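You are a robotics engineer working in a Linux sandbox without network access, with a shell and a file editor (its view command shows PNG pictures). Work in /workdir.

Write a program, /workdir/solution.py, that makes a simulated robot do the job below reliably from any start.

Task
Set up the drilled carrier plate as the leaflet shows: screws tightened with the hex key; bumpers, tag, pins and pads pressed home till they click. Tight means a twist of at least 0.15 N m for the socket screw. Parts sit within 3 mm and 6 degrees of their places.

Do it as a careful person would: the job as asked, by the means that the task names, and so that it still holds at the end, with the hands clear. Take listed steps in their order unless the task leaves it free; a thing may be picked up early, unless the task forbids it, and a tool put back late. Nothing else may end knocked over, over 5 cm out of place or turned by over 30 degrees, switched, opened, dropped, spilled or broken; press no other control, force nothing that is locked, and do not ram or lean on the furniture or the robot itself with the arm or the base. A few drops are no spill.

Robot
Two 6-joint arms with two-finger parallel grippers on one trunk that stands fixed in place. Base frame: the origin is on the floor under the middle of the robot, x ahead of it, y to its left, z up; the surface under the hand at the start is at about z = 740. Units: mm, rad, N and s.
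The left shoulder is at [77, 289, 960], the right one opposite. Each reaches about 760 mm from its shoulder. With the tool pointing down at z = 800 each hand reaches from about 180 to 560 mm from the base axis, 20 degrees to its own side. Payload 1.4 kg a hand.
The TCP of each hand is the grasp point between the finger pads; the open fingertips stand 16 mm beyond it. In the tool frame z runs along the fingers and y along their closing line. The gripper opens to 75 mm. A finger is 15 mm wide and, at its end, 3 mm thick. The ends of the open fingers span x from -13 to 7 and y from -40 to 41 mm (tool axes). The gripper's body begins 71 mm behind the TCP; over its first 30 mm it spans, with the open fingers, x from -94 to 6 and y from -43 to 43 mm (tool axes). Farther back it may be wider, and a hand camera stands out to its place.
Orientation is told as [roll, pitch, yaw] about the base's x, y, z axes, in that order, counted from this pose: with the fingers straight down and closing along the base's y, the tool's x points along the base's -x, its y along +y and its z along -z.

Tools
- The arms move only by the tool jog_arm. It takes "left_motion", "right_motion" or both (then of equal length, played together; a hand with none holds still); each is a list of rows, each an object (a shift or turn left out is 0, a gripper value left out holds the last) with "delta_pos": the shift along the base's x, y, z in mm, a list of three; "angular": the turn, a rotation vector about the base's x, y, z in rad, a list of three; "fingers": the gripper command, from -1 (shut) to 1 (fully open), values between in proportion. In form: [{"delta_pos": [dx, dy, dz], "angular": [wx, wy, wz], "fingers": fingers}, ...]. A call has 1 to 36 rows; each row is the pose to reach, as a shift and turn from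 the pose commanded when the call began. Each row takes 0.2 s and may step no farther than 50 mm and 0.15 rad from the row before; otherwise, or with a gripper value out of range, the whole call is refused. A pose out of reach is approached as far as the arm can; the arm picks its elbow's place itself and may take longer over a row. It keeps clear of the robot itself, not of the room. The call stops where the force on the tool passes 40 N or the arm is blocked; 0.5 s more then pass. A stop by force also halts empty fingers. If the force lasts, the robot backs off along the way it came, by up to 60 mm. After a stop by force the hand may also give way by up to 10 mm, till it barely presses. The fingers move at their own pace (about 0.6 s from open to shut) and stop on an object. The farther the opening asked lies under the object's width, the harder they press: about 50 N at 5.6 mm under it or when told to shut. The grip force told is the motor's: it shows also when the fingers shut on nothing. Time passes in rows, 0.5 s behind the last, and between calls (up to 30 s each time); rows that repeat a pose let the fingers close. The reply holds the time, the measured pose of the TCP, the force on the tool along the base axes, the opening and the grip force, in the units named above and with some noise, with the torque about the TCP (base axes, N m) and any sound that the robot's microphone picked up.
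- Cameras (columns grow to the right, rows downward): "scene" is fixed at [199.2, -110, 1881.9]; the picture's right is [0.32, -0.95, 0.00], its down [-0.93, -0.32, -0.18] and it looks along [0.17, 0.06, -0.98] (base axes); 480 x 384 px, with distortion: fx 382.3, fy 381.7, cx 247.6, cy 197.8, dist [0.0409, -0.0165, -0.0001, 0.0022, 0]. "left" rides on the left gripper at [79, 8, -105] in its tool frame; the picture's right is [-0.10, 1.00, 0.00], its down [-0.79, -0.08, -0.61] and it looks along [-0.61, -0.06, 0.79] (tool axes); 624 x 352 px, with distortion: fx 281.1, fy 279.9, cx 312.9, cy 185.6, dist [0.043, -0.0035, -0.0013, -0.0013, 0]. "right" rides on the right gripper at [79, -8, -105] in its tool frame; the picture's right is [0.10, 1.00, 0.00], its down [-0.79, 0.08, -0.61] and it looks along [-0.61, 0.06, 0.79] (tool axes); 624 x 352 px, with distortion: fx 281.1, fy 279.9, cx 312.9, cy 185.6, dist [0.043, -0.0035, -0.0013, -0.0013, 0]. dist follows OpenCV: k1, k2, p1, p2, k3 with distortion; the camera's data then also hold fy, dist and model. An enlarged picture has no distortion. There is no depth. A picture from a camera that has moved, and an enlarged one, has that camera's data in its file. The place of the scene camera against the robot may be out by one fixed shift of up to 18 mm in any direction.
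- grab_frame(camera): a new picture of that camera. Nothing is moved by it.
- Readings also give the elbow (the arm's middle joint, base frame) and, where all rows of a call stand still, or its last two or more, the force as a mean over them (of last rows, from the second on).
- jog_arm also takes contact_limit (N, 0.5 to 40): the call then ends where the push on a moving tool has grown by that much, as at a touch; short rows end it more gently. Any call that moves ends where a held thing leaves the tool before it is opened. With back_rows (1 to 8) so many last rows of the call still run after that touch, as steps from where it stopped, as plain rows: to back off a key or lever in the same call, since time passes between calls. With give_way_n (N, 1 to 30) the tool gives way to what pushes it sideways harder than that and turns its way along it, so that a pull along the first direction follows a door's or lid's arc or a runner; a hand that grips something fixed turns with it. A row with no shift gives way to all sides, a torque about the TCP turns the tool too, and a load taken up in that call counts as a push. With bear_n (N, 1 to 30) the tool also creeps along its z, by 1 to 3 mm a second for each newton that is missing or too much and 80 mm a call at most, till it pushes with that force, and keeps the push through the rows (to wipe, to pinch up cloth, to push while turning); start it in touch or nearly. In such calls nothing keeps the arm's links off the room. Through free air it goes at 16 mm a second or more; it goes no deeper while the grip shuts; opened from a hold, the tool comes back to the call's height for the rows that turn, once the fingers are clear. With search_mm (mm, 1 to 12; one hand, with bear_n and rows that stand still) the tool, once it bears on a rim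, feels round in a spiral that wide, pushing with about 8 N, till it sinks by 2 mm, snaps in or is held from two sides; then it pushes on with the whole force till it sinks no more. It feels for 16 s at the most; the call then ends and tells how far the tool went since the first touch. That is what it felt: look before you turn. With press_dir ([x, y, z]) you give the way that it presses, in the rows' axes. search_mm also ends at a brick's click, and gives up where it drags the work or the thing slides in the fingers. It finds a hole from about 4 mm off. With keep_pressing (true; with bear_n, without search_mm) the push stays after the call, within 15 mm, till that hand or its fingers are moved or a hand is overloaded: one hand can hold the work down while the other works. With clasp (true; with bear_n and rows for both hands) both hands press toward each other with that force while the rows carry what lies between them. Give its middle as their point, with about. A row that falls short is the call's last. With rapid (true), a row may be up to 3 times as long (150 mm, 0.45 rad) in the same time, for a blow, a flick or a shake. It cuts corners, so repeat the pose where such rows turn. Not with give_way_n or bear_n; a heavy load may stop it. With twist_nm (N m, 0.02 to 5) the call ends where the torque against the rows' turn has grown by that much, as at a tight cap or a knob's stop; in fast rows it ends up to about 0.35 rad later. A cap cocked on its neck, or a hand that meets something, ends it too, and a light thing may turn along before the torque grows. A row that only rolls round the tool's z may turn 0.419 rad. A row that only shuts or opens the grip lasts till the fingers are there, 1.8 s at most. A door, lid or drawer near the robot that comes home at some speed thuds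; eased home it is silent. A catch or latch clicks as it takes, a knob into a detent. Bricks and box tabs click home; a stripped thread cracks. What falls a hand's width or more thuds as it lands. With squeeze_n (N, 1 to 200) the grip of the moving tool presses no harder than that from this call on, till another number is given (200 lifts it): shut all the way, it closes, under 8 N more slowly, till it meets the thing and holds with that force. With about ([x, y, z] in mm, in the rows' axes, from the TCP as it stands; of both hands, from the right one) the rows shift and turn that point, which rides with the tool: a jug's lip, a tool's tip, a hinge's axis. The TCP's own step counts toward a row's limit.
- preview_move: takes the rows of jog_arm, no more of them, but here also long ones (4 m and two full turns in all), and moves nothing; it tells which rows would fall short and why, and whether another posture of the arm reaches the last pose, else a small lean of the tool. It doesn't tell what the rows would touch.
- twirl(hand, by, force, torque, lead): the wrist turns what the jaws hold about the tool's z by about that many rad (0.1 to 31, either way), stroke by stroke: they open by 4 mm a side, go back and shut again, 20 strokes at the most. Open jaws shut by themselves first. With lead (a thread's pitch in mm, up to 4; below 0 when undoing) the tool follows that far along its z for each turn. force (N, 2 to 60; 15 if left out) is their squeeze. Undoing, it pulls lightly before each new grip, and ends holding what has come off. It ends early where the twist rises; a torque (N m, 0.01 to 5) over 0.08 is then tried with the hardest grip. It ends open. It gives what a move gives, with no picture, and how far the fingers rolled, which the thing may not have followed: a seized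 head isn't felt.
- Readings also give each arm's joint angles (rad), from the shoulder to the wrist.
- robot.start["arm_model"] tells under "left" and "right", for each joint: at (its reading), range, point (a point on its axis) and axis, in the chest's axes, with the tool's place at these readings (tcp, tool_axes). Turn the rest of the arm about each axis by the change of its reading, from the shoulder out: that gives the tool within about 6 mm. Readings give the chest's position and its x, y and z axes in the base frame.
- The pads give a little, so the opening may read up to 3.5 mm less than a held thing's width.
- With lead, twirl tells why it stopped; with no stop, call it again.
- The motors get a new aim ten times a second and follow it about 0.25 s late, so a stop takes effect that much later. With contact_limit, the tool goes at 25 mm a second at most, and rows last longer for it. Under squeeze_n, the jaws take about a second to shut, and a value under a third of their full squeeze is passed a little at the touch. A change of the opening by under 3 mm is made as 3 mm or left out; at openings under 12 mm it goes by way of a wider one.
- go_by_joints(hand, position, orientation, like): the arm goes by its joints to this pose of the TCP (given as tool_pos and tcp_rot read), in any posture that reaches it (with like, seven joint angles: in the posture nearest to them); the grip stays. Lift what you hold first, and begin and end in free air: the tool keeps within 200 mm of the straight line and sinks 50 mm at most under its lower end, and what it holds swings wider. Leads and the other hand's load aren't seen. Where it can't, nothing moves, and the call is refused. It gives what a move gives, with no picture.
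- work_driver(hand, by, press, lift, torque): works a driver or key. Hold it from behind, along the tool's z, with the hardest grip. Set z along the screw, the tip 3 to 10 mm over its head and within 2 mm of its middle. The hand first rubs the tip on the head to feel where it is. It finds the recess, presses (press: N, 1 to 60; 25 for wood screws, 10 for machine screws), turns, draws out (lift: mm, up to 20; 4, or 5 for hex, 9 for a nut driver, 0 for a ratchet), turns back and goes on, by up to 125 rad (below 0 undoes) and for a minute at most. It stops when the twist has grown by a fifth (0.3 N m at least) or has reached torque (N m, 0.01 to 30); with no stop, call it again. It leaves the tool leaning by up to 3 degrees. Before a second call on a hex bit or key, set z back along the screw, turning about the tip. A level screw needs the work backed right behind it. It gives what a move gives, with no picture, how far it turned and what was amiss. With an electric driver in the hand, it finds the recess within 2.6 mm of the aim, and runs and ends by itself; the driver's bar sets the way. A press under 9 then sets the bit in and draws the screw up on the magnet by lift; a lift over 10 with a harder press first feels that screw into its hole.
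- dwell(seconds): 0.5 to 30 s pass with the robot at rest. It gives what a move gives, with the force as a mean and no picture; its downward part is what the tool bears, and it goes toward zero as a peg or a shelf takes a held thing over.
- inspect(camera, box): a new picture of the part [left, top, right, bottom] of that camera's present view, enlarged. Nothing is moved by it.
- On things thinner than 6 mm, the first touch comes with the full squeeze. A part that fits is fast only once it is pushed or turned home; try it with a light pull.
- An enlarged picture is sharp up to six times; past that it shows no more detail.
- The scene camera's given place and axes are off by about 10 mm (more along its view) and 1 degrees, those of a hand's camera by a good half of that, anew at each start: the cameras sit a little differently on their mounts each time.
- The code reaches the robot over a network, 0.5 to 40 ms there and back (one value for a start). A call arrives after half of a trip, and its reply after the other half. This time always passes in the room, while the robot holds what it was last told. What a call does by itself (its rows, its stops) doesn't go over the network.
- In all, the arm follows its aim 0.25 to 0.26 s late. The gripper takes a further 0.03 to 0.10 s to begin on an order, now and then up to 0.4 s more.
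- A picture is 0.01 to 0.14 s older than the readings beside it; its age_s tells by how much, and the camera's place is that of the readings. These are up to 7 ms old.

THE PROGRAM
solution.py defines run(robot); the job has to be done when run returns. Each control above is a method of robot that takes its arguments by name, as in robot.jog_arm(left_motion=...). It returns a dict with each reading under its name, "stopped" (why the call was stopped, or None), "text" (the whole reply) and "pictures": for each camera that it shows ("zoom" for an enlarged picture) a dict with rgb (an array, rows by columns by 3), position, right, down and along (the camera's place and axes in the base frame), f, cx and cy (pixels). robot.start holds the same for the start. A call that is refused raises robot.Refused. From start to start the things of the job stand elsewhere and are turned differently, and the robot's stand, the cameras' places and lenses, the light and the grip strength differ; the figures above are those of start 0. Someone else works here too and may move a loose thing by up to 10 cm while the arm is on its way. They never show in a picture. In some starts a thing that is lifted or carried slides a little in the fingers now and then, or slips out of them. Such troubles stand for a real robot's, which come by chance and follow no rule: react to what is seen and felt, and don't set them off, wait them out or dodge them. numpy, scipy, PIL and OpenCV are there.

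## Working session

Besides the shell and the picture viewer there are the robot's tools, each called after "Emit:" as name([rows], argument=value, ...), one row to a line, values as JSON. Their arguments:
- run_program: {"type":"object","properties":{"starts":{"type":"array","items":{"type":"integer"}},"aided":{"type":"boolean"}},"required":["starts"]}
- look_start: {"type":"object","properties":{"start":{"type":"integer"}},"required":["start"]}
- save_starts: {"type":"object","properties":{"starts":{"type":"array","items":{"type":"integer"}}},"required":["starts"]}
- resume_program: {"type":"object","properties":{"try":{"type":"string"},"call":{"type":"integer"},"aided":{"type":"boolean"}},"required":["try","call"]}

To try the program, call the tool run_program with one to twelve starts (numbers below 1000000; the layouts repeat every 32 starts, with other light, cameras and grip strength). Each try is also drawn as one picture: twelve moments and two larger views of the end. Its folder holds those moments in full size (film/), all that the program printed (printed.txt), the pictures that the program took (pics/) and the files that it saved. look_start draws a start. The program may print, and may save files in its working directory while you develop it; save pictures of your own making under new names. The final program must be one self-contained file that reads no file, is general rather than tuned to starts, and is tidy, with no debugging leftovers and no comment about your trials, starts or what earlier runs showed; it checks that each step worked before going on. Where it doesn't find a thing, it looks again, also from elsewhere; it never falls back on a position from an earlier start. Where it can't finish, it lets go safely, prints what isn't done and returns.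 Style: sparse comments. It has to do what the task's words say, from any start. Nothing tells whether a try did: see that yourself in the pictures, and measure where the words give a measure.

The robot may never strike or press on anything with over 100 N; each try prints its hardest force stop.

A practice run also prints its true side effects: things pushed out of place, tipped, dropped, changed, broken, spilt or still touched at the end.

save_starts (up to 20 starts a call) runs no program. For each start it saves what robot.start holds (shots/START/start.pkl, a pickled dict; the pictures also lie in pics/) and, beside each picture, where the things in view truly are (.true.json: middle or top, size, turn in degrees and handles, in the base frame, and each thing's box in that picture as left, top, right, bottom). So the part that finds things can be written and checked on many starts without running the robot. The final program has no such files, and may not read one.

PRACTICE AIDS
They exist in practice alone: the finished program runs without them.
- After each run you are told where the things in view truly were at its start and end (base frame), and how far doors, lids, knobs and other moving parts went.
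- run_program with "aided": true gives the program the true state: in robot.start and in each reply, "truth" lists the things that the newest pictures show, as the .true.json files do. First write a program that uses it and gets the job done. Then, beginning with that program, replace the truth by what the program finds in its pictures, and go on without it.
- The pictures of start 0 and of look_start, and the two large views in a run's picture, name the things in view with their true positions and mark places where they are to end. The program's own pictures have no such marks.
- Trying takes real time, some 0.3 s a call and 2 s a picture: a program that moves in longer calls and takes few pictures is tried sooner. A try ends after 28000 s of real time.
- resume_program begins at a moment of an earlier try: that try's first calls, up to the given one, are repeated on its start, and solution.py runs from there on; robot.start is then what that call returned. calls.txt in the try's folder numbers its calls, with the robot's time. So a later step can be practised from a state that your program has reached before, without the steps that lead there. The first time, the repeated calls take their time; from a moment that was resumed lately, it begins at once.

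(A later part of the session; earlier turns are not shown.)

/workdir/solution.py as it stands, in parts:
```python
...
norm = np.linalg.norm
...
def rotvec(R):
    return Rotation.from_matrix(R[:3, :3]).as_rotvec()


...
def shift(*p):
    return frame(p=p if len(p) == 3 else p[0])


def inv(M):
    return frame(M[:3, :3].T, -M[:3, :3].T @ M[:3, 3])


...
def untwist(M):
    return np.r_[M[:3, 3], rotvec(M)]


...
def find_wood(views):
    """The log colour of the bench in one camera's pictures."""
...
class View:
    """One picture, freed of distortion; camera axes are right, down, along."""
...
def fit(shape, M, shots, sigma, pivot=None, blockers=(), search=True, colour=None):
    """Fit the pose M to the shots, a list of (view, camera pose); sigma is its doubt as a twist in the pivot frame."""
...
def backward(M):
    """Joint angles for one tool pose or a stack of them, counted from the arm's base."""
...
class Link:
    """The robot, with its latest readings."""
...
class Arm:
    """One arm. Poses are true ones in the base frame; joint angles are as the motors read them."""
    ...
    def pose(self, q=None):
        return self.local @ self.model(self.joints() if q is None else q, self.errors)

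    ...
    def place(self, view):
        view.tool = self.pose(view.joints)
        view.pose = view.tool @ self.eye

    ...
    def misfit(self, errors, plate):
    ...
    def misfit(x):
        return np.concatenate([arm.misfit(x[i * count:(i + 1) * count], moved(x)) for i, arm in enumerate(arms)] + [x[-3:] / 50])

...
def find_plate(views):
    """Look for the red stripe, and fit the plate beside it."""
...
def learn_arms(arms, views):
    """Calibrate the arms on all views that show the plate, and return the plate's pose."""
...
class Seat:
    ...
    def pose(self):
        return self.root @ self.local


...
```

View /tmp/m228a.png

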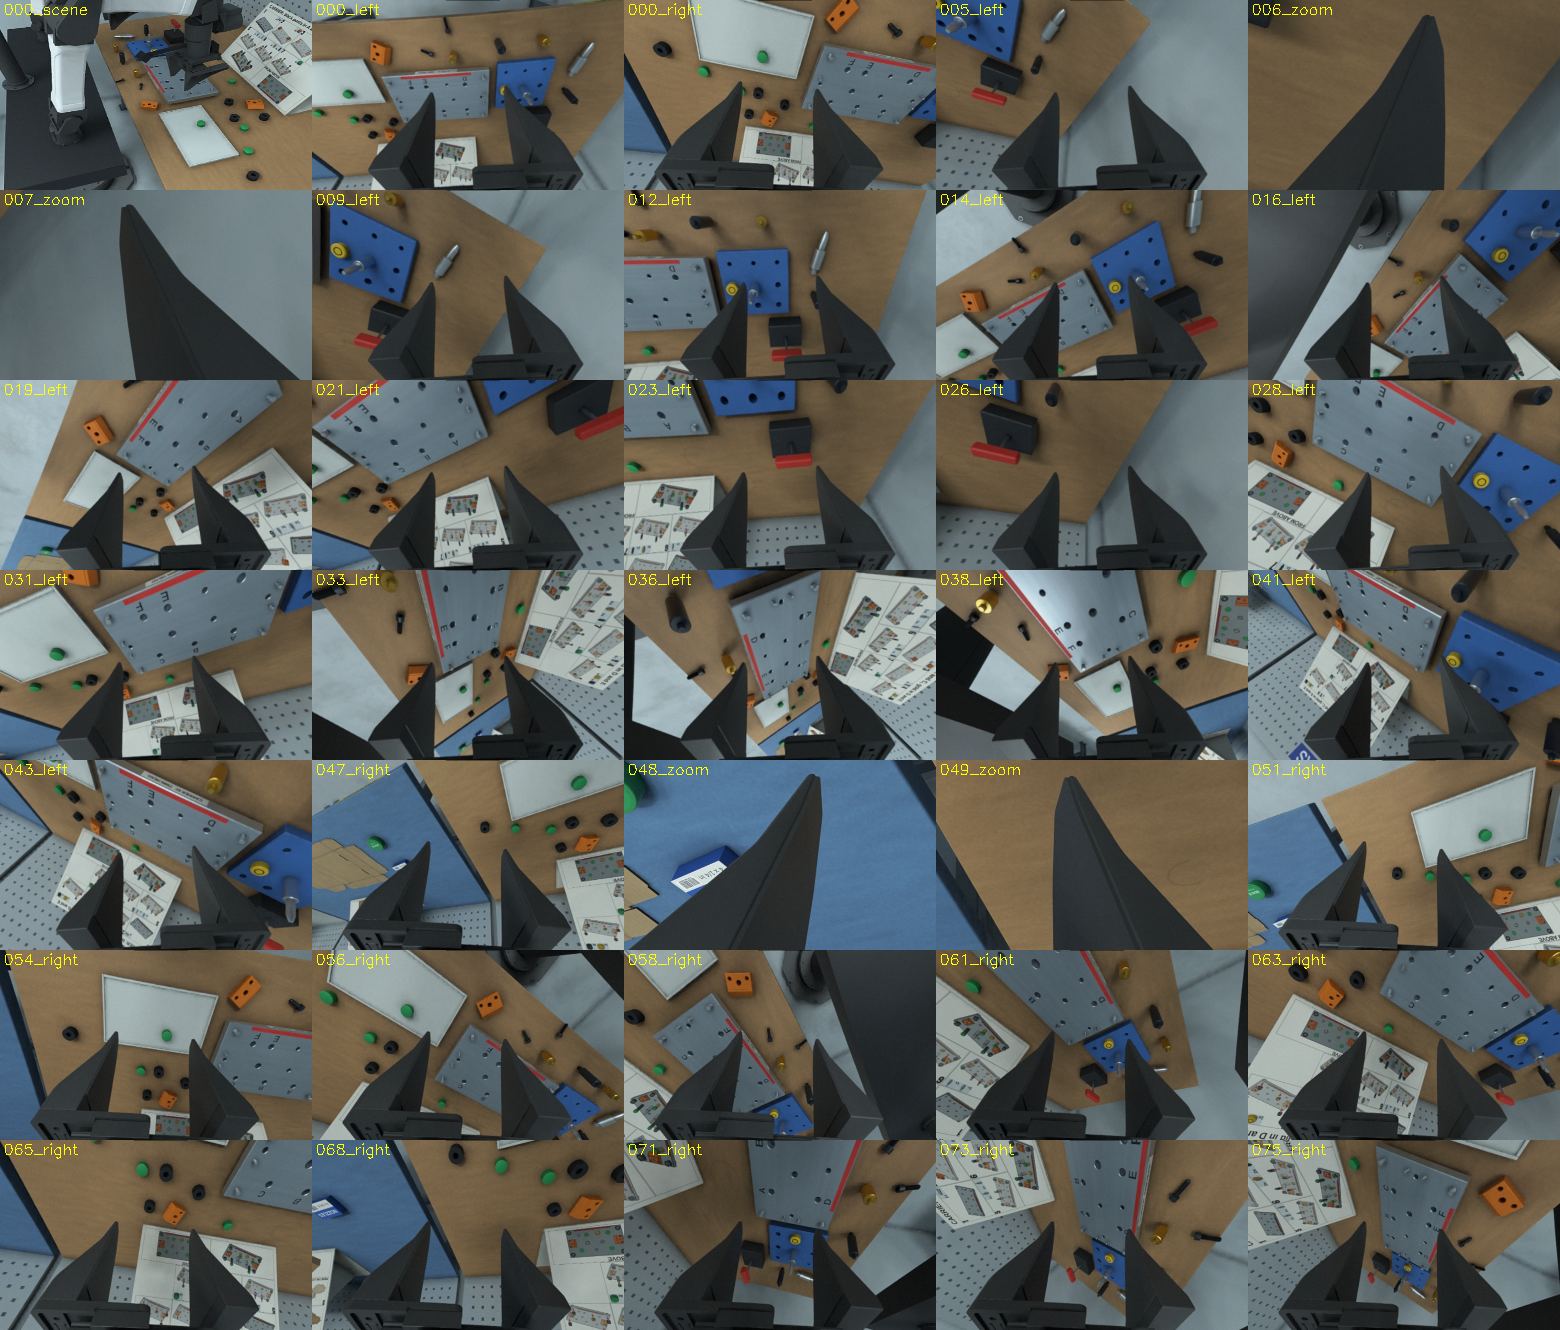

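```bash
cd /workdir; sed -n 2255,2300p solution.py | cut -c1-170; grep -n "def match_readings" -B2 -A32 solution.py | cut -c1-170;  grep -n "def learn_arms" -A60 solution.py | cut -c1-170
```

```text
            found = max(found, fit_within(2.5 * doubt), key=lambda found: found.score)
        if found.score > 0.35:
            arm.local = seat.root @ inv(found.pose) @ arm.local
            for view in views:
                arm.place(view)
        return found.score > 0.35

    def sight(self, arm, seat, doubt):
        """Measure the held part, and the things around its seat, from where the hand is."""
        thing, spot = arm.held, apply(seat.pose, (0, 0, seat.entry))
        if arm.has_lost():
            raise Trouble(f'the {thing.kind.name} slipped out')
        foot = apply(arm.pose() @ arm.grip, thing.kind.cloud[thing.kind.cloud[:, 2] < 42])
        views = [arm.look(), arm.look(np.vstack([widened(foot, 6), spot + box(-16, 16, -16, 16, -6, 0)]))]
        self.fit_held(arm, views if thing.kind.height > 42 else views[1:], 0.5 * doubt, self.world.blockers(thing)(views[0])[1:])
        if thing.kind is KEY:
            self.find_tip(arm, views[1], *((min(doubt, 2), 0.3) if seat.under else (2, 0)))
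        good = self.align(arm, seat, views, doubt, [(thing.shape, arm.grip)])
        return good

    def offset(self, arm, seat):
        return apply(inv(seat.pose) @ arm.pose(), arm.grip[:3, 3])

    def push(self, arm, seat, tool, force, nudge=(0, 0, 0)):
        """Press the held part down with this force; returns its height over the seat."""
        try:
            arm.bear(shift(nudge) @ self.aim(arm, seat.pose, tool, max(self.offset(arm, seat)[2], 0)), -force * EZ, arm.grip[:3, 3])
        except Stopped as stop:
            if not re.search('blocked|fell short', str(stop)):
                raise
        return self.offset(arm, seat)[2]

    def get_bearings(self, arm, seat):
        """Find the seat from above it. A correction beyond the arm's usual error means that the plate has moved."""
        if not (self.sight(arm, seat, 2.0) or self.sight(arm, seat, 3.0)):
            raise Astray(f'{seat.name} is not seen')
        correction = untwist(shift(-seat.pose[:3, 3]) @ arm.local @ shift(seat.pose[:3, 3]))
        measured, self.plate_measured = self.plate_measured, False
        if seat.root is self.world.plate and not measured and (norm(correction[:2]) > 9 or abs(correction[5]) > 0.025):
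            raise Astray('the plate has moved')

    def check_reach(self, arm, room, seat, tool):
        deepest = self.aim(arm, seat.pose, tool, seat.entry - 4)
        if arm.slack(deepest) < 0.03 or room.lack(deepest[None], hand_cloud(arm, arm.span))[0] > 1:
            raise Trouble(f'the {seat.kind.name} has turned in the fingers')

907-        return fine.score > 0.62
908-
909:    def match_readings(self, views):
910-        """The poses told with the pictures and with the readings differ by a fixed shift; measure it."""
911-        A = np.vstack([np.c_[np.eye(3), view.reading[:3, :3]] for view in views] + [0.1 * np.eye(3, 6)])
912-        x = np.linalg.lstsq(A, np.concatenate([(view.told - view.reading)[:3, 3] for view in views] + [np.zeros(3)]), rcond=None)[0]
913-        self.skew, self.mount = x[:3], frame(self.mount[:3, :3], x[3:])
914-        for view in views:
915-            view.joints = view.joints + backward(shift(-self.base - self.skew) @ view.told @ inv(self.mount)) - view.motors
916-            self.place(view)
917-
918-    def viewing(self, spot, R, distance, ray=(0, -0.25, 1)):
919-        """The tool pose of orientation R from which the camera sees the spot along this ray."""
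920-        camera = frame(R) @ self.eye
921-        return frame(R, spot - camera[:3, 3] - distance * camera[:3, :3] @ unit(ray))
922-
923-    def add_sighting(self, view, found, pivot):
924-        doubt = 3 * found.cov + np.diag(np.square([0.4, 0.4, 0.4, 0.003, 0.003, 0.003]))
925-        self.sightings.append((view.joints, gravity_torques(view.joints), inv(view.pose) @ found.pose @ pivot, inv(pivot),
926-                               np.linalg.inv(np.linalg.cholesky(doubt))))
927-
928-    def misfit(self, errors, plate):
929-        misses = []
930-        for q, torques, seen, pivot, weight in self.sightings:
931-            D = pivot @ inv(plate) @ self.model(q, errors, torques) @ self.eye @ seen
932-            miss = weight @ np.r_[D[:3, 3], (D - D.T)[(2, 0, 1), (1, 2, 0)] / 2]
933-            misses.append(miss / (1 + miss @ miss / 30) ** 0.25 if len(self.sightings) > 3 else miss)
934-        return np.concatenate(misses + [errors / ERROR_DOUBT])
935-
936-
937-def calibrate(arms, plate, fixed=False):
938-    """Fit the arms' reading errors, and unless fixed the plate's place, to all sightings of the plate."""
939-    count = len(ERROR_DOUBT)
940-
941-    def moved(x):
1008:def learn_arms(arms, views):
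1009-    """Calibrate the arms on all views that show the plate, and return the plate's pose."""
1010-    plate = None
1011-    for arm in arms:
1012-        own = [view for view in views if view.arm is arm]
1013-        first = find_plate(own)
1014-        if first is None:
1015-            raise Trouble(f'the {arm.name} camera does not find the plate')
1016-        arm.add_sighting(first.view, first, first.pivot)
1017-        plate = calibrate(arms, level(first.pose, PLATE_TOP) if plate is None else plate)
1018-        for view in sorted(own, key=lambda view: norm(view.joints - first.view.joints))[1:]:
1019-            arm.place(view)
1020-            found = fit_plate(view, plate, ((7, 0.025), (2, 0.01)))
1021-            if found:
1022-                arm.add_sighting(view, found, found.pivot)
1023-                plate = calibrate([arm], plate, fixed=arm is not arms[0])
1024-    plate = calibrate(arms, plate)
1025-    for view in views:
1026-        view.arm.place(view)
1027-    return plate
1028-
1029-# ---------------------------------------------------------------- finding the things
1030-
1031-class Thing:
1032-    def __init__(self, kind, pose, fill=1.0, edges=1.0):
1033-        self.kind, self.pose, self.shape = kind, pose, kind.shape
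1034-        self.home, self.missed, self.fill, self.edges = False, False, fill, edges
1035-        self.sure = edges > 0.38 and fill > 0.3 and 2 * edges + fill > 1.42
1036-
1037-    def middle(self):
1038-        return apply(self.pose, self.shape.middle)
1039-
1040-
1041-def placed(kind, x):
1042-    """Rotations and origins for rows of x: the middle's place, the yaw and the tilt."""
1043-    R = Rotation.from_euler('ZY', x[:, 3:]).as_matrix()
1044-    return R, x[:, :3] - R @ kind.shape.middle
1045-
1046-
1047-def pose_of(kind, x):
1048-    R, origin = placed(kind, x[None])
1049-    return frame(R[0], origin[0])
1050-
1051-
1052-class Guess:
1053-    def __init__(self, kind, chosen, gain, area, x, pose=None):
1054-        self.kind, self.chosen, self.gain, self.area, self.x = kind, chosen, gain, area, x
1055-        self.pose = pose_of(kind, x) if pose is None else pose
1056-
1057-
1058-class Evidence:
1059-    """For one colour, how much each pixel of the views speaks for (+) or against (-) a thing of that colour."""
1060-
1061-    def __init__(self, world, views, colour, known):
1062-        self.views, self.maps, self.lenses = views, [], []
1063-        taken = np.max([COLOURS[name] for name in (colour, 'black', 'green', 'orange', 'brass', 'red')], axis=0)
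1064-        table = np.int8(100 * (COLOURS[colour] + taken - 1)) | 1
1065-        for view in views:
1066-            votes = table.take(view.tones)
1067-            if colour == 'steel':
1068-                votes[(votes > 0) & (cv2.morphologyEx(np.uint8(votes > -50), cv2.MORPH_OPEN, np.ones((5, 5), np.uint8)) == 0)] = -1
```

```bash
cd /workdir; python - <<'E'
import cv2, glob, numpy as np, os
fs=sorted(glob.glob('runs/035_start228/pics/*.png'), key=lambda f:int(os.path.basename(f).split('_')[0]))
sel=[f for f in fs if 135<=int(os.path.basename(f).split('_')[0])][:48]
ims=[]
for f in sel:
    im=cv2.resize(cv2.imread(f),(260,165)); cv2.putText(im,os.path.basename(f)[:-4],(3,14),0,0.5,(0,255,255),1); ims.append(im)
while len(ims)%6: ims.append(np.zeros_like(ims[0]))
cv2.imwrite('/tmp/m228b.png',np.vstack([np.hstack(ims[i:i+6]) for i in range(0,len(ims),6)]))
E
```

```text
(no output)
```

View /tmp/m228b.png

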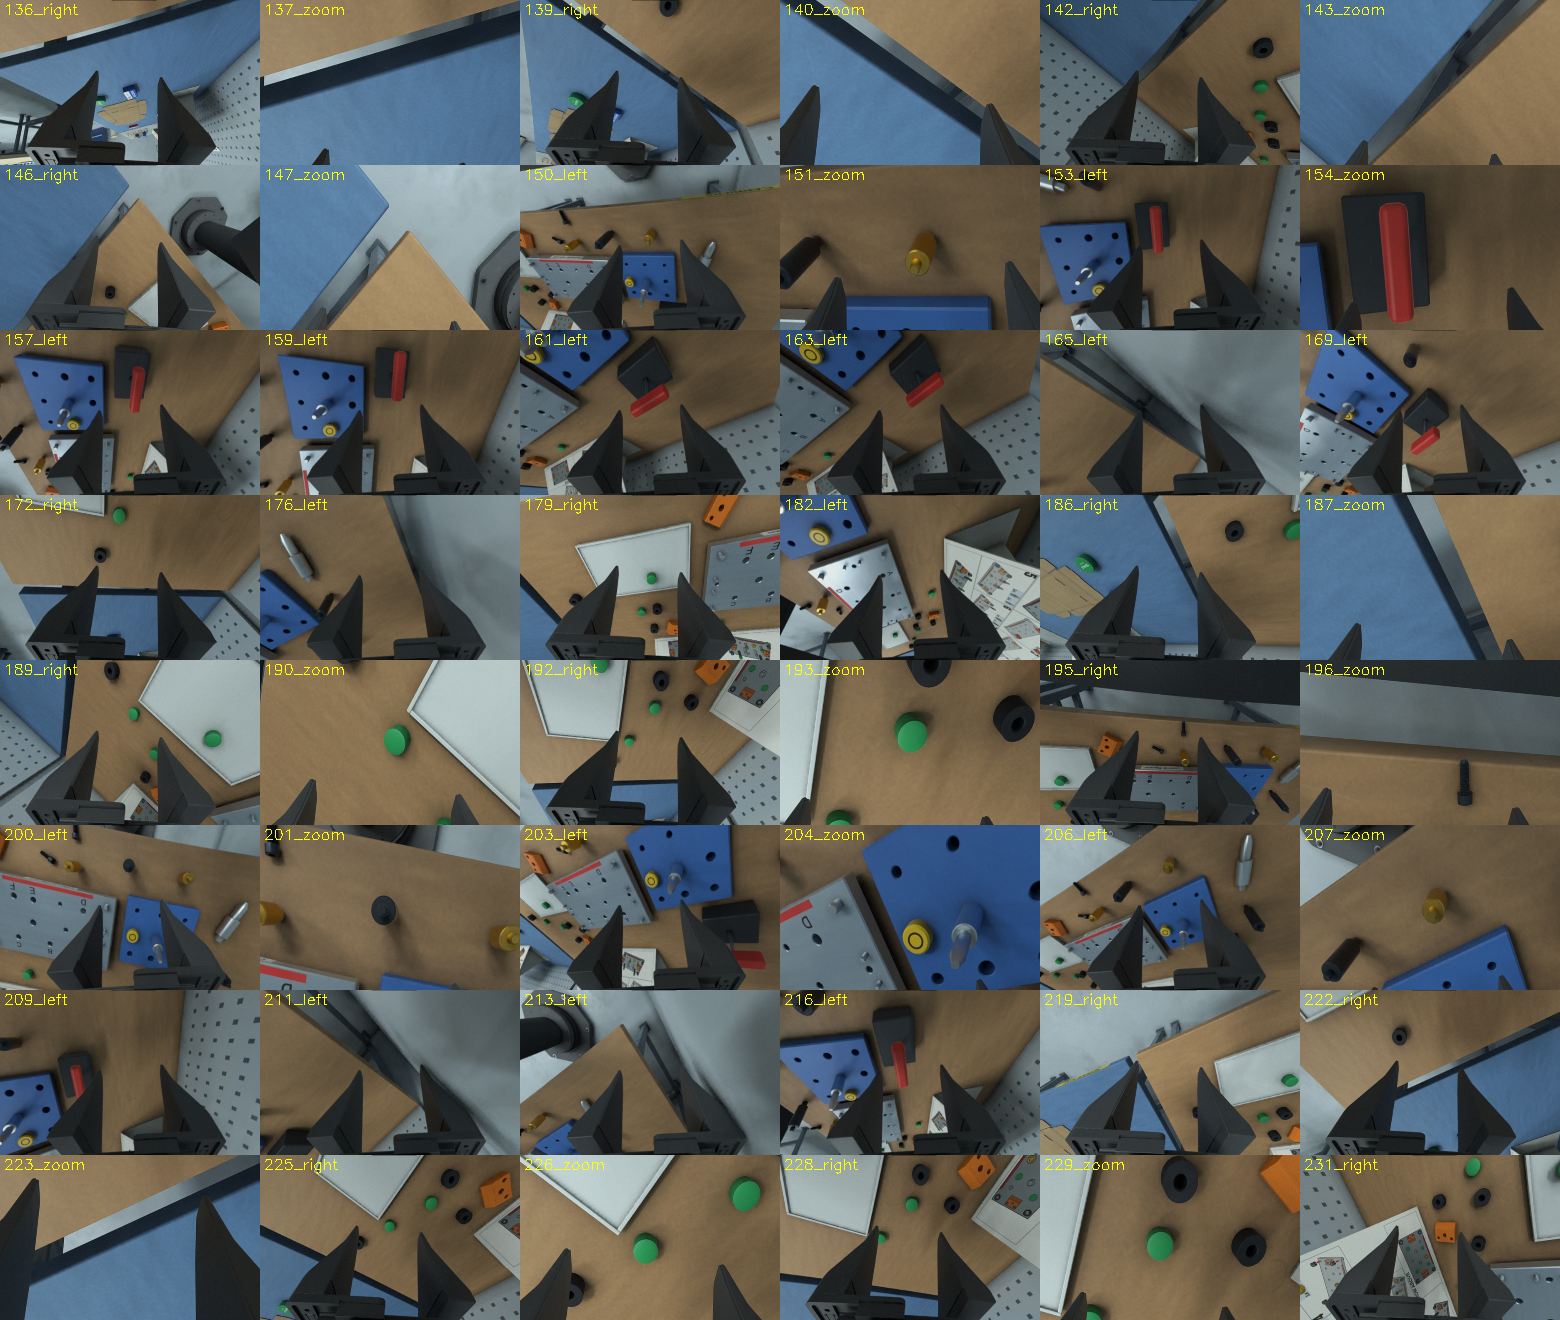

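```bash
cd /workdir; ls -t dev | head -40; ls src; cat runs/035_start228/pics/056_right.json | head -c 900; echo; grep -n "^def find_plate" -B45 -A40 solution.py | cut -c1-170
```

```text
wrap.py
e35.py
e34.py
sw.py
off.py
e33.py
att.py
t214.py
tail.py
build.py
t133.py
mock.py
e301.py
t132.py
e300.py
t131.py
t130.py
ck
plan.py
t122.py
t121.py
t120.py
e201.py
e200.py
t113.py
t112.py
t111.py
t110.py
e30.py
e29.py
bodyx.pkl
t103.py
body.pkl
t102.py
ex6_0.pkl
ex6.py
stub.py
t101.py
t100.py
near.py
a_geom.py
b_shapes.py
c_vision.py
d_arm.py
e_plate.py
f_world.py
g_plan.py
h_moves.py
i_hands.py
j_fit.py
k_screws.py
l_job.py
{"position": [278.7, -213.8, 1074.3], "right": [-0.4724, 0.8811, 0.0223], "down": [0.7994, 0.4177, 0.4319], "along": [0.3712, 0.2219, -0.9017], "f": 281.1, "cx": 312.9, "cy": 185.6, "fy": 279.9, "dist": [0.043, -0.0035, -0.0013, -0.0013, 0], "model": "radial", "age_s": 0.052}
939-    count = len(ERROR_DOUBT)
940-
941-    def moved(x):
942-        return plate if fixed else plate @ frame(rz(x[-1]), (x[-3], x[-2], 0))
943-
944-    def misfit(x):
945-        return np.concatenate([arm.misfit(x[i * count:(i + 1) * count], moved(x)) for i, arm in enumerate(arms)] + [x[-3:] / 50])
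946-
947-    scale = np.r_[np.tile(ERROR_DOUBT, len(arms)), 10, 10, 0.03]
948-    x = least_squares(misfit, np.r_[np.concatenate([arm.errors for arm in arms]), 0, 0, 0], x_scale=scale, max_nfev=5).x
949-    for i, arm in enumerate(arms):
950-        arm.errors, arm.local = x[i * count:(i + 1) * count], np.eye(4)
951-    return moved(x)
952-
953-# ---------------------------------------------------------------- finding the plate
954-
955-TABLE = 740.0
956-PLATE_TOP = TABLE + PLATE_HEIGHT
957-
958-
959-def level(M, z):
960-    return frame(rz(heading(M[:3, 0])), (M[0, 3], M[1, 3], z))
961-
962-
963-def own_hand(view):
964-    return [(view.hand, view.tool, 2)]
965-
966-
967-def plate_pivot(view, plate):
968-    """The middle of the part of the plate that the view shows."""
969-    rows = visible_edges(PLATE, plate, view, view.pose, own_hand(view))
970-    return shift(rows[:, :3].mean(0)) if len(rows) > 120 else None
971-
972-
973-def fit_plate(view, plate, doubts):
974-    found = None
975-    for mm, rad in doubts:
976-        pivot = plate_pivot(view, plate)
977-        if pivot is None:
978-            return None
979-        found = fit(PLATE, plate, [(view, view.pose)], [mm] * 3 + [rad] * 3, plate @ pivot, own_hand)
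980-        found.view, found.pivot, plate = view, pivot, found.pose
981-    return found if found.score > 0.5 and found.count > 120 else None
982-
983-
984:def find_plate(views):
985-    """Look for the red stripe, and fit the plate beside it."""
986-    guesses = []
987-    for view in views:
988-        r, g, b = view.blurred(1).transpose(2, 0, 1) + 3
989-        _, labels, stats, _ = cv2.connectedComponentsWithStats(np.uint8((g < 0.55 * r) & (b < 0.55 * r)
990-                                                                        & (b > 0.65 * g) & (r > 25)))
991-        for i in np.flatnonzero(stats[:, 4] > 60)[1:]:
992-            P = view.on_level(np.argwhere(labels == i)[:, ::-1], PLATE_TOP)
993-            middle, size, turn = cv2.minAreaRect(np.float32(P[:, :2]))
994-            if 50 < max(size) < 270 and min(size) < 22:
995-                stripe, hidden = (frame(rz(np.radians(turn + 90 * (size[0] > size[1]))), (*middle, PLATE_TOP)),
996-                                  max(200 - max(size), 0))
997-                guesses += [(abs(max(size) - 200) + norm(view.pose[:2, 3] - middle) / 10, view, stripe @ shift(0, along, 0))
998-                            for along in ((-hidden / 2, hidden / 2) if hidden > 20 else (0,))]
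999-    fits = []
1000-    for _, view, stripe in sorted(guesses, key=lambda guess: guess[0])[:24]:
1001-        fits += filter(None, (fit_plate(view, stripe @ frame(rz(flip)) @ shift(82, 0, 0), ((12, 0.045), (4, 0.02)))
1002-                              for flip in (0, np.pi)))
1003-        if len(fits) > 2:
1004-            break
1005-    return max(fits, key=lambda found: found.score * min(found.count, 500), default=None)
1006-
1007-
1008-def learn_arms(arms, views):
1009-    """Calibrate the arms on all views that show the plate, and return the plate's pose."""
1010-    plate = None
1011-    for arm in arms:
1012-        own = [view for view in views if view.arm is arm]
1013-        first = find_plate(own)
1014-        if first is None:
1015-            raise Trouble(f'the {arm.name} camera does not find the plate')
1016-        arm.add_sighting(first.view, first, first.pivot)
1017-        plate = calibrate(arms, level(first.pose, PLATE_TOP) if plate is None else plate)
1018-        for view in sorted(own, key=lambda view: norm(view.joints - first.view.joints))[1:]:
1019-            arm.place(view)
1020-            found = fit_plate(view, plate, ((7, 0.025), (2, 0.01)))
1021-            if found:
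1022-                arm.add_sighting(view, found, found.pivot)
1023-                plate = calibrate([arm], plate, fixed=arm is not arms[0])
1024-    plate = calibrate(arms, plate)
```

```bash
cd /workdir; sed -n 690,908p solution.py | cut -c1-160; sed -n 937,965p solution.py | cut -c1-160; sed -n 1868,1904p solution.py | cut -c1-160
```

```text
    return frame(rot(s * rotvec(B[:3, :3] @ A[:3, :3].T)) @ A[:3, :3], (1 - s) * A[:3, 3] + s * B[:3, 3])


def gap(A, B):
    return norm(A[:3, 3] - B[:3, 3]), norm(rotvec(A[:3, :3] @ B[:3, :3].T))


class Link:
    """The robot, with its latest readings."""

    def __init__(self, robot):
        self.robot, self.reply, self.heard, self.begun = robot, robot.start, '', time.time()

    def call(self, name, **arguments):
        try:
            reply = getattr(self.robot, name)(**arguments)
        except self.robot.Refused as refusal:
            raise Trouble(f'{name} was refused: {refusal}')
        if 'left_tool_pos' in reply:
            self.reply = reply
        self.heard += ' '.join(re.findall('heard:.*', reply['text'].lower()))
        return reply


class Arm:
    """One arm. Poses are true ones in the base frame; joint angles are as the motors read them."""

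    def __init__(self, link, name):
        self.link, self.name, self.base = link, name, BASES[name]
        self.mirror = np.array([1, np.sign(self.base[1]), 1])
        self.sent = self.reading()
        self.first = View(link.reply['pictures'][name])
        self.eye = self.mount = inv(self.sent) @ self.first.told
        self.errors, self.local = np.zeros(len(ERROR_DOUBT)), np.eye(4)
        self.goal = self.motors = self.links = self.command = backward(shift(-self.base) @ self.sent)
        self.side, self.drift, self.skew, self.sightings = np.zeros(6), np.zeros(6), np.zeros(3), []
        self.held = self.grip = self.span = self.wood = None
        self.adrift = False

    def reading(self):
        reply = self.link.reply
        return frame(Rotation.from_euler('xyz', reply[self.name + '_tcp_rot']).as_matrix() @ DOWN, reply[self.name + '_tool_pos'])

    def track(self, reading):
        self.motors = backward(shift(-self.base) @ reading)
        self.links = np.clip(self.links, self.motors - PLAY, self.motors + PLAY)

    def joints(self):
        """Where the links stand, allowing for the play and the give of the gears."""
        return self.links - GIVE * STIFFNESS * (self.command - self.motors)

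    def width(self):
        return self.link.reply[self.name + '_grip_width']

    def has_lost(self):
        return self.held is not None and self.width() < max(self.span - 9, 3)

    def hand(self):
        return make_hand(round(self.width() * 2) / 2)

    def model(self, q, errors, torques=None):
        flex = (SAG + errors[6:10]) * (gravity_torques(q) if torques is None else torques)
        return shift(self.base) @ twist(errors[10:16]) @ forward(q + errors[:6] + np.r_[0, flex, 0]) @ twist(errors[16:])

    def pose(self, q=None):
        return self.local @ self.model(self.joints() if q is None else q, self.errors)

    def rough(self, M):
        """Joint angles for a pose or a stack of poses, leaving out the flex."""
        root = self.local @ shift(self.base) @ twist(self.errors[10:16])
        return backward(inv(root) @ M @ inv(twist(self.errors[16:]))) - self.errors[:6]

    def slack(self, M):
        """How far the joints are from their limits, and the arm from the robot's body, in these poses."""
        q = self.rough(M)
        return np.minimum(joint_slack(q), 2 * (MOST_INWARD + self.mirror[1] * q[..., 0]))

    def solve(self, M):
        q = rough = self.rough(M)
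        for _ in range(2):
            q = rough - np.r_[0, (SAG + self.errors[6:10]) * gravity_torques(q), 0]
        return q

    def aimed(self, radius, z, bearing, tilt, roll=0.0):
        return frame(rz(bearing) @ ry(-tilt) @ rz(roll) @ DOWN, self.base * (1, 1, 0) + rz(bearing) @ (radius, 0, z))

    def play(self, joints, width=None, wait=0, **options):
        for start in range(0, len(joints), 36):
            poses = [shift(self.base) @ forward(q) for q in joints[start:start + 36]]
            rows = [{'delta_pos': (M[:3, 3] - self.sent[:3, 3]).tolist(),
                     'angular': rotvec(M[:3, :3] @ self.sent[:3, :3].T).tolist()} for M in poses]
            if width is not None:
                rows[min(wait, len(rows) - 1)]['fingers'] = float(np.clip(width / 37.5 - 1, -1, 1))
            reply = self.link.call('jog_arm', **{self.name + '_motion': rows}, **options)
            short = re.search(r'out of reach.*?row (\d+)', reply['text'])
            done = joints[start:start + (int(short[1]) if short else 36)]
            self.rebase(done[-1])
            for q in done:
                self.links = np.where(abs(q - self.command) > 0.02, q, self.links)
            self.track(self.reading())
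            if reply['stopped']:
                self.rebase(self.motors)
            if reply['stopped'] or short:
                self.goal, self.adrift = self.motors, True
                raise Stopped(reply['stopped'] or 'the arm fell short')

    def rebase(self, command):
        """Take these joint angles to be the ones that the robot is commanded to."""
        self.command, self.sent = command, shift(self.base) @ forward(command)

    def glide(self, path, step=35.0, turn=0.12, rest=1, width=None, **options):
        """Command the joints along a path, easing in and out."""
        path = np.array([self.command, *np.clip(path, JOINT_LOW + 0.015, JOINT_HIGH - 0.015)])
        fine = np.vstack([path[:1]] + [np.linspace(a, b, int(abs(b - a).max() / 0.1) + 2)[1:] for a, b in zip(path, path[1:])])
        poses = [forward(q) for q in fine]
        cost = [max(d / step, a / turn, abs(j).max() / (1.5 * turn), 1e-6)
                for (d, a), j in zip(map(gap, poses, poses[1:]), np.diff(fine, axis=0))]
        along = np.r_[0, np.cumsum(cost)]
        pace = np.ones(1)
        while pace.sum() < along[-1]:
            count = np.arange(len(pace) + 1)
            pace = np.minimum(1, 0.4 * (1 + np.minimum(count, count[::-1])))
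        marks = np.cumsum(pace) / pace.sum() * along[-1]
        rows = np.stack([np.interp(marks, along, column) for column in fine.T], 1)
        self.play([*rows, *[rows[-1]] * rest], width, **options)

    def load(self, q, weight):
        """The joint offsets that carry the held thing."""
        middle = apply(forward(q), apply(self.grip, self.held.shape.middle) if self.held else 14 * EZ)
        return joint_torques(q, middle, weight * EZ) * (1 / STIFFNESS + GIVE)

    def follow(self, path, learn=0.3, press=0.0, **options):
        """Go along a path of joint angles, making up for load and friction; part of the miss is learnt for the next move."""
        rows, start, weight = [], self.joints(), self.held.kind.weight if self.held else 0
        self.drift = self.drift * np.exp(-norm(path[-1] - start) / 0.5)
        for before, q in zip([start, *path], path):
            self.side = np.clip(self.side + (q - before) / 0.002, -1, 1)
            rows.append(q + self.drift + self.side * FRICTION_LAG + self.load(q, weight - press))
        self.glide(rows, **options)
        self.goal = path[-1]
        miss = np.clip(self.goal - self.joints(), -0.06, 0.06)
        if learn and (self.adrift or norm(self.goal - start) > 0.3 and gap(forward(self.goal), forward(self.joints()))[0] > 8):
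            self.rebase(self.command - 0.9 * miss)
            self.adrift = False
        else:
            self.drift = self.drift + learn * np.clip(miss, -0.04, 0.04)

    def line(self, M, step=20.0, **options):
        start = self.pose(self.goal)
        distance, turn = gap(start, M)
        count = int(max(distance / 10, turn / 0.06)) + 1
        path = [self.solve(between(start, M, (i + 1) / count)) for i in range(count)]
        if joint_slack(np.array(path)).min() < -0.03:
            raise Trouble('a straight move leaves the reach of the arm')
        self.follow(path, step=step, **options)

    def settle(self, M, tolerance=0.5, point=(0, 0, 0), tries=6):
        """Trim the command until this point of the tool stands where pose M puts it."""
        if joint_slack(self.solve(M)) < -0.03:
            raise Trouble('a pose is beyond the reach of the arm')
        for _ in range(tries):
            miss = (apply(self.pose(), point) - apply(M, point)) * (1, 1, 0.6)
            if norm(miss) < tolerance and gap(self.pose(), M)[1] < 0.012 * max(1, 2 * tolerance):
                break
            self.follow([self.solve(M)], 0.4, step=10)

    def off_body(self, q):
        """How far the camera and the fingers are from the robot's own platform at these joint angles."""
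        P = apply(shift(self.base) @ forward(q), np.array([(88, 10, -118), (0, 40, 5), (0, -40, 5)]) * self.mirror)
        return norm(np.maximum(P[:, ::2] - (150, 850), 0), axis=1).min() - 24

    def bear(self, M, force, point):
        """Aim at pose M and add the joint offsets that make this point of the tool push with the force."""
        self.goal = self.solve(M)
        push = joint_torques(self.goal, apply(forward(self.goal), point), force) * (1 / STIFFNESS + GIVE)
        push *= min(1, MOST_LAG / max(abs(push).max(), 1e-9))
        push *= next((s for s in np.linspace(1, 0.1, 19) if self.off_body(self.goal + self.drift + s * push) > 9), 0.1)
        self.side = np.clip(self.side + (self.goal + push - self.joints()) / 0.002, -1, 1)
        self.glide([self.goal + self.drift + self.side * FRICTION_LAG + push], step=15, turn=0.08, rest=2)

    def fingers(self, width, squeeze=200):
        self.play([self.command], width, squeeze_n=squeeze)

    def look(self, points=None, least=104):
        """A picture, enlarged to the given points of the room if any."""
        if points is None:
            view = View(self.link.call('grab_frame', camera=self.name)['pictures'][self.name])
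        else:
            seen = apply(inv(self.pose() @ self.eye), points)
            seen = np.c_[(seen[:, :2] / np.maximum(seen[:, 2:], 10)).clip(-1.3, 1.3), np.ones(len(seen))]
            uv = cv2.projectPoints(seen, np.zeros(3), np.zeros(3), *self.first.lens)[0][:, 0].clip(0, self.first.size)
            size = self.first.size * min(1, max(least / self.first.size[0], (np.ptp(uv, axis=0) / self.first.size).max()))
            corner = ((uv.min(0) + uv.max(0) - size) / 2).clip(0, self.first.size - size)
            view = View(self.link.call('inspect', camera=self.name,
                                       box=[int(v) for v in (*corner, *(corner + size))])['pictures']['zoom'])
        self.track(shift(-self.skew) @ view.told @ inv(self.mount))
        view.joints, view.motors, view.reading, view.arm, view.hand = self.joints(), self.motors, self.reading(), self, self.hand()
        self.place(view)
        return view

    def place(self, view):
        view.tool = self.pose(view.joints)
        view.pose = view.tool @ self.eye

    def find_fingers(self):
        """Measure where the camera sits on the gripper, from the fingers in its picture."""
        self.link.call('dwell', seconds=0.5)
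        view, hand = self.look(), self.hand()
        self.mount = inv(self.reading()) @ view.told
        rough = max((fit(hand, shift(self.mount[:3, 2] * d), [(view, self.mount)], [5, 5, 5, 0.01, 0.01, 0.01], self.mount)
                     for d in (-12, 0, 12)), key=lambda f: f.score)
        if rough.score < 0.65:
            return False
        self.eye = inv(rough.pose) @ self.mount
        shots = [(self.look(apply(self.pose(), box(-5, 5, y - 8, y + 8, -28, 22))), self.mount) for y in (-40, 40)]
        fine = fit(hand, rough.pose, shots + [(view, self.mount)], [1.5, 1.5, 1.5, 0.008, 0.008, 0.008], search=False)
        self.eye = inv(fine.pose) @ self.mount
        return fine.score > 0.62

def calibrate(arms, plate, fixed=False):
    """Fit the arms' reading errors, and unless fixed the plate's place, to all sightings of the plate."""
    count = len(ERROR_DOUBT)

    def moved(x):
        return plate if fixed else plate @ frame(rz(x[-1]), (x[-3], x[-2], 0))

    def misfit(x):
        return np.concatenate([arm.misfit(x[i * count:(i + 1) * count], moved(x)) for i, arm in enumerate(arms)] + [x[-3:] / 50])

    scale = np.r_[np.tile(ERROR_DOUBT, len(arms)), 10, 10, 0.03]
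    x = least_squares(misfit, np.r_[np.concatenate([arm.errors for arm in arms]), 0, 0, 0], x_scale=scale, max_nfev=5).x
    for i, arm in enumerate(arms):
        arm.errors, arm.local = x[i * count:(i + 1) * count], np.eye(4)
    return moved(x)

# ---------------------------------------------------------------- finding the plate

TABLE = 740.0
PLATE_TOP = TABLE + PLATE_HEIGHT


def level(M, z):
    return frame(rz(heading(M[:3, 0])), (M[0, 3], M[1, 3], z))


def own_hand(view):
    return [(view.hand, view.tool, 2)]

    def swing(self, arm, q, width=None):
        """Go straight to joint angles high over the bench; falling short of them does no harm."""
        with contextlib.suppress(Stopped):
            arm.follow([q], rest=2, step=45, width=width)

    def calibration_poses(self, arm, plate):
        options = []
        for _ in range(400):
            spot = apply(plate, (0, self.rng.uniform(-90, 90), 0))
            tilt, side, roll = self.rng.uniform((-0.3, -0.3, -1.2), (0.7, 0.3, 1.2))
            M = arm.viewing(spot, rz(heading(spot - arm.base)) @ ry(-tilt) @ rx(side) @ rz(roll) @ DOWN, self.rng.uniform(250, 330))
            if (arm.slack(M) > 0.2 and 900 < M[2, 3] < 990 and 250 < M[0, 3] < plate[0, 3] + 30
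                    and M[1, 3] * np.sign(arm.base[1]) > -130 and (M @ arm.eye)[0, 3] > 200):
                options.append(arm.rough(M))
        options = np.array(options).reshape(-1, 6)
        picks = [np.median(options, axis=0)]
        for _ in range(min(7, len(options))):
            picks.append(options[np.min([norm((options - q) * (1.5, 1, 1, 1, 1, 0.6), axis=1) for q in picks], axis=0).argmax()])
        return picks[1:]

    def sweep(self, arm):
        """Pictures from all over the arm's side, till the plate and the arm's own fingers are found; returns them and the plate's pose."""
        views, sure = [], arm.find_fingers()
        for rings in SWEEPS:
            for radius, z, tilt, bearings in rings:
                for bearing in bearings:
                    self.swing(arm, arm.solve(arm.aimed(radius, z, bearing * np.sign(arm.base[1]), tilt)))
                    sure = sure or arm.find_fingers()
                    views.append(arm.look())
            for view in views:
                arm.place(view)
            arm.wood, found = find_wood(views), find_plate(views)
            if found and sure:
                return views, level(found.pose, PLATE_TOP)
        self.swing(arm, parked(arm))
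        raise Trouble(f'the {arm.name} camera does not find the plate or its own fingers')
```

Emit:
save_starts(starts=[228])

```text
shots/228: start.pkl, pics/000_scene.true.json, pics/000_right.true.json, pics/000_left.true.json
```

```bash
cd /workdir; grep -n "^class View" -A32 solution.py | cut -c1-150; sed -n 1,50p dev/t214.py; grep -n "^ERROR_DOUBT\|^PLAY\|^SAG" solution.py; sed -n 1967,2010p solution.py | cut -c1-160; grep -n "Astray" solution.py
```

```text
467:class View:
468-    """One picture, freed of distortion; camera axes are right, down, along."""
469-
470-    def __init__(self, pic):
471-        self.rgb = np.ascontiguousarray(pic['rgb'])
472-        self.size = np.array(self.rgb.shape[1::-1])
473-        K = np.array([[pic['f'], 0, pic['cx'] - 0.5], [0, pic.get('fy', pic['f']), pic['cy'] - 0.5], [0, 0, 1]])
474-        self.lens = K, np.array(pic.get('dist', np.zeros(5)), float)
475-        if self.lens[1].any():
476-            K = cv2.getOptimalNewCameraMatrix(*self.lens, self.size, 0)[0]
477-            where = cv2.initUndistortRectifyMap(*self.lens, None, K, self.size, cv2.CV_32FC2)
478-            self.rgb = cv2.remap(self.rgb, *where, cv2.INTER_CUBIC, borderMode=cv2.BORDER_REPLICATE)
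479-        self.f, self.c = np.diag(K)[:2], K[:2, 2]
480-        self.told = frame(Rotation.from_matrix(np.c_[pic['right'], pic['down'], pic['along']]).as_matrix(), pic['position'])
481-
482-    @functools.lru_cache(7)
483-    def blurred(self, step):
484-        return cv2.GaussianBlur(self.rgb.astype(np.float32), (0, 0), 0.6 * step)
485-
486-    @functools.cached_property
487-    def tones(self):
488-        return tones(self.blurred(1), self.arm.wood)
489-
490-    def project(self, P):
491-        return P[..., :2] / np.maximum(P[..., 2:], 1) * self.f + self.c
492-
493-    def rays(self, uv):
494-        x = (np.asarray(uv, float) - self.c) / self.f
495-        return np.concatenate([x, np.ones_like(x[..., :1])], -1)
496-
497-    def on_level(self, uv, z):
498-        d = self.rays(uv) @ self.pose[:3, :3].T
499-        return self.pose[:3, 3] + d * ((z - self.pose[2, 3]) / np.minimum(d[..., 2], -0.05))[..., None]
from harness import *
import sys
np.set_printoptions(precision=2,suppress=True)
for p in sorted(glob.glob('/workdir/runs/03[012]_start*')):
    cks=sorted(glob.glob(p+'/ck/*.pkl'),key=lambda s:float(s.split('/')[-1][:-4]))
    if not cks: continue
    try: job=load_ck(cks[0])
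    except Exception as e: print(p,e); continue
    job=job[0] if isinstance(job,tuple) else job
    W=job.world; tray=W.all(TRAY)[0]
    out=[]
    for t in W.all(THIN_PIN,THICK_PIN):
        P=apply(inv(tray.pose)@t.pose,t.kind.cloud)
        d=min(Shape().add_solid(h).distance(P).min() for h in TRAY_RIM)
        out.append(f'{t.kind.name} tilt {np.degrees(angle(t.pose[:3,2],EZ)):.0f} f {t.fill:.2f} e {t.edges:.2f} rim {d:.1f}')
    print(p[-12:],out)
628:PLAY = np.array([2.2, 0, 0, 0, 1.5, 1.3]) / 1000
632:SAG = np.array([1.05, 2.5, 6, 4]) / 1000
636:ERROR_DOUBT = np.r_[[0.04] * 6, 0.0005, 0.0015, 0.002, 0.003, 5, 5, 6, 0.012, 0.012, 0.002, 1.5, 1.5, 2.5, 0.01, 0.01, 0.01]
                break
            for thing in sorted(unsure, key=lambda thing: thing.middle()[1])[:8]:
                views += self.look_at(thing.middle(), views, True)
                world.things.remove(thing)
            self.look_round(views, 5 if len(world.missing()) > len(unsure) else 0)
        self.unfound = len(world.missing())
        for arm in self.arms:
            self.park(arm)


# ---------------------------------------------------------------- picking up, passing on and setting down

SQUEEZE = {BUMPER: 25, PAD: 25}


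class Gone(Trouble):
    """A thing is not where, or not as, it was thought to be."""

    def __init__(self, thing, matter='is not where it was'):
        super().__init__(f'the {thing.kind.name} {matter}')
        self.thing = thing


class Balked(Trouble):
    """A thing cannot be used as it is held."""


def widened(points, margin):
    return np.vstack([points + margin * e for e in (EX, -EX, EY, -EY)])


def around(thing, pose, margin):
    return widened(apply(pose, thing.kind.corners), margin)


def both_hands(other):
    return lambda view: [(view.hand, view.tool, 1), (other.hand(), other.pose(), 1.5)]


def colour_fill(world, view, thing, pose):
    """From -1 to 1: how much of the thing's outline, where nothing hides it, shows its colour. Upright steel mirrors the bench."""
    kind, eye = thing.kind, view.pose[:3, 3]
    if kind.colour == 'steel' and pose[2, 2] > 0.9:
        return 0.3
2237:class Astray(Trouble):
2290:            raise Astray(f'{seat.name} is not seen')
2294:            raise Astray('the plate has moved')
2686:            raise Astray('the hex key does not find the hole in its block')
2793:        if isinstance(trouble, (Astray, Balked)) or isinstance(trouble, Stopped) and not lost:
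```

```bash
cd /workdir; export OMP_NUM_THREADS=1 OPENBLAS_NUM_THREADS=1; cat > dev/replay.py <<'E'
import sys, glob, os, json, pickle, importlib.util, numpy as np, cv2
spec=importlib.util.spec_from_file_location('S', os.environ.get('SOL','/workdir/solution.py')); S=importlib.util.module_from_spec(spec); spec.loader.exec_module(S)
np.set_printoptions(precision=3,suppress=True,linewidth=200)
def pic(f):
    d=json.load(open(f[:-4]+'.json')); d['rgb']=cv2.imread(f)[:,:,::-1]; return d
def load(run, start):
    st=pickle.load(open(f'/workdir/shots/{start}/start.pkl','rb'))
    class R: pass
    r=R(); r.start=st
    link=S.Link(r); arms=[S.Arm(link,n) for n in ('left','right')]
    fs=sorted(glob.glob(f'{run}/pics/*.png'), key=lambda f:int(os.path.basename(f).split('_')[0]))
    fs=[f for f in fs if not os.path.basename(f).startswith('000')]
    views=[]; i=0
    for arm in arms:
        own=[]; zs=[]
        while i<len(fs) and (fs[i].endswith(arm.name+'.png') or fs[i].endswith('zoom.png')) and len(own)<19:
            v=S.View(pic(fs[i])); v.name=os.path.basename(fs[i]); v.arm=arm; v.hand=arm.hand()
            v.joints=v.motors=S.backward(S.shift(-arm.base)@v.told@S.inv(arm.mount))
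            (zs if 'zoom' in fs[i] else own).append(v); i+=1
        hand=arm.hand(); view=own[0]
        rough=max((S.fit(hand,S.shift(arm.mount[:3,2]*d),[(view,arm.mount)],[5,5,5,.01,.01,.01],arm.mount) for d in (-12,0,12)),key=lambda f:f.score)
        fine=S.fit(hand,rough.pose,[(z,arm.mount) for z in zs[:2]]+[(view,arm.mount)],[1.5,1.5,1.5,.008,.008,.008],search=False)
        arm.eye=S.inv(fine.pose)@arm.mount
        own=own[1:]
        for v in own: arm.place(v)
        arm.wood=S.find_wood(own)
        print(arm.name,len(own),'fingers',round(rough.score,2),round(fine.score,2),S.untwist(fine.pose))
        views+=own
    return arms,views
if __name__=='__main__':
    arms,views=load(sys.argv[1],sys.argv[2])
    for arm in arms:
        f=S.find_plate([v for v in views if v.arm is arm])
        print(arm.name,'first',f.view.name,round(f.score,2),f.count,f.pose[:3,3],np.degrees(S.rotvec(f.pose)))
    plate=S.learn_arms(arms,views)
    print(plate[:3,3],np.degrees(S.rotvec(plate)))
    for arm in arms: print(arm.name,len(arm.sightings),arm.errors/S.ERROR_DOUBT, np.round(np.linalg.norm(arm.misfit(arm.errors,plate)[:-22].reshape(-1,6),axis=1),1))
E
timeout 120 python dev/replay.py runs/035_start228 228; sed -n 2775,2830p solution.py | cut -c1-170
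```

```text
left 15 fingers 0.94 0.93 [-7.525  0.004  1.677  0.002  0.     0.001]
right 15 fingers 0.95 0.94 [-1.445 -0.329  1.222 -0.003  0.006  0.008]
left first 016_left.png 0.67 744 [434.593  -2.588 755.196] [-0.55   3.21  -1.688]
right first 082_right.png 0.51 386 [274.713 -14.643 752.731] [  2.043   1.554 176.021]
[435.104 -20.26  768.   ] [ 0.    0.   -2.95]
left 13 [-1.435 -0.42  -0.292 -0.111  0.698  0.987  0.671 -0.103  1.303 -0.156 -0.179 -0.497 -0.855  0.314 -0.7   -0.072  0.116  0.504 -1.112  0.022  0.611 -0.395] [1.2 1.7 3.6 1.9 1.6 2.3 1.9 1.6 0.7 4.4 2.2 2.8 1.6]
right 1 [ 0.579 -0.079 -1.238 -1.4    0.482 -0.453 -0.008 -0.251 -0.045  0.004  0.181  0.499 -0.254  0.072  0.074  0.029  0.055  0.111  0.198 -0.179  0.032  0.081] [0.1]
        for arm in self.arms:
            if arm.has_lost():
                lost, arm.held.pose, arm.held = arm.held, arm.pose() @ arm.grip, None
            if not arm.held and self.link.reply[arm.name + '_finger_force'] > 3:
                arm.fingers(min(75, arm.width() + 10))
            if isinstance(trouble, Stopped) and not is_parked(arm):
                spot = arm.pose()[:3, 3]
        for arm in sorted(self.arms, key=lambda arm: arm.held is not None):
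            self.park(arm)
        for arm in self.arms:
            if arm.held and isinstance(trouble, Balked):
                self.put_aside(arm)
        if lost:
            spot = lost.middle()
            self.world.things.remove(lost)
            self.world.ghosts.append(lost)
            for seat in itertools.chain(*self.steps):
                seat.thing = None if seat.thing is lost else seat.thing
        if isinstance(trouble, (Astray, Balked)) or isinstance(trouble, Stopped) and not lost:
            self.find_fixtures_again()
        if spot is not None:
            self.search(spot)
        for thing in self.loose(lost.kind) if lost and lost.kind is not KEY else ():
            if norm(thing.middle() - spot) < 15 and self.world.mishaps_at(thing) == 2:
                self.look_elsewhere(thing)

    def persist(self, action, *arguments, tries=6):
        for _ in range(tries):
            try:
                action(*arguments)
                return True
            except MISHAPS as trouble:
                print(f'{trouble}')
                with contextlib.suppress(*MISHAPS):
                    self.recover(trouble)
            if self.is_late():
                break
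        return False

    def put_aside(self, arm):
        """Lay down what the hand holds."""
        thing, room, legs = arm.held, Room(self.world, arm.held), [Leg(arm, inv(arm.grip), arm.span, 0)]
        for tilts, height in itertools.product((thing.kind.lies, thing.kind.rests), (0, 2, 5, 12)):
            options = [option for pose in resting_poses(self.world, room, thing.kind, tilts)
                       for option in setdowns(room, thing.kind, pose, legs, -height)]
            if options:
                tool = min(options, key=lambda option: option[0] + 0.03 * option[2][2, 3])[2]
                self.set_down(arm, shift(0, 0, height) @ tool @ arm.grip, tool)
                thing.pose = shift(0, 0, -height) @ thing.pose
                return
        raise Trouble(f'there is no way to lay the {thing.kind.name} down')

    def free_hands(self, keep=None):
        for arm in self.arms:
            if arm.held and arm.held.kind is not keep:
                self.put_aside(arm)
```

Emit:
save_starts(starts=[224,225,226,227,229,230,231,232,233,234,235])

```text
shots/224: start.pkl, pics/000_scene.true.json, pics/000_right.true.json, pics/000_left.true.json
shots/225: start.pkl, pics/000_scene.true.json, pics/000_right.true.json, pics/000_left.true.json
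shots/226: start.pkl, pics/000_scene.true.json, pics/000_right.true.json, pics/000_left.true.json
shots/227: start.pkl, pics/000_scene.true.json, pics/000_right.true.json, pics/000_left.true.json
shots/229: start.pkl, pics/000_scene.true.json, pics/000_right.true.json, pics/000_left.true.json
shots/230: start.pkl, pics/000_scene.true.json, pics/000_right.true.json, pics/000_left.true.json
shots/231: start.pkl, pics/000_scene.true.json, pics/000_right.true.json, pics/000_left.true.json
shots/232: start.pkl, pics/000_scene.true.json, pics/000_right.true.json, pics/000_left.true.json
shots/233: start.pkl, pics/000_scene.true.json, pics/000_right.true.json, pics/000_left.true.json
shots/234: start.pkl, pics/000_scene.true.json, pics/000_right.true.json, pics/000_left.true.json
shots/235: start.pkl, pics/000_scene.true.json, pics/000_right.true.json, pics/000_left.true.json
```

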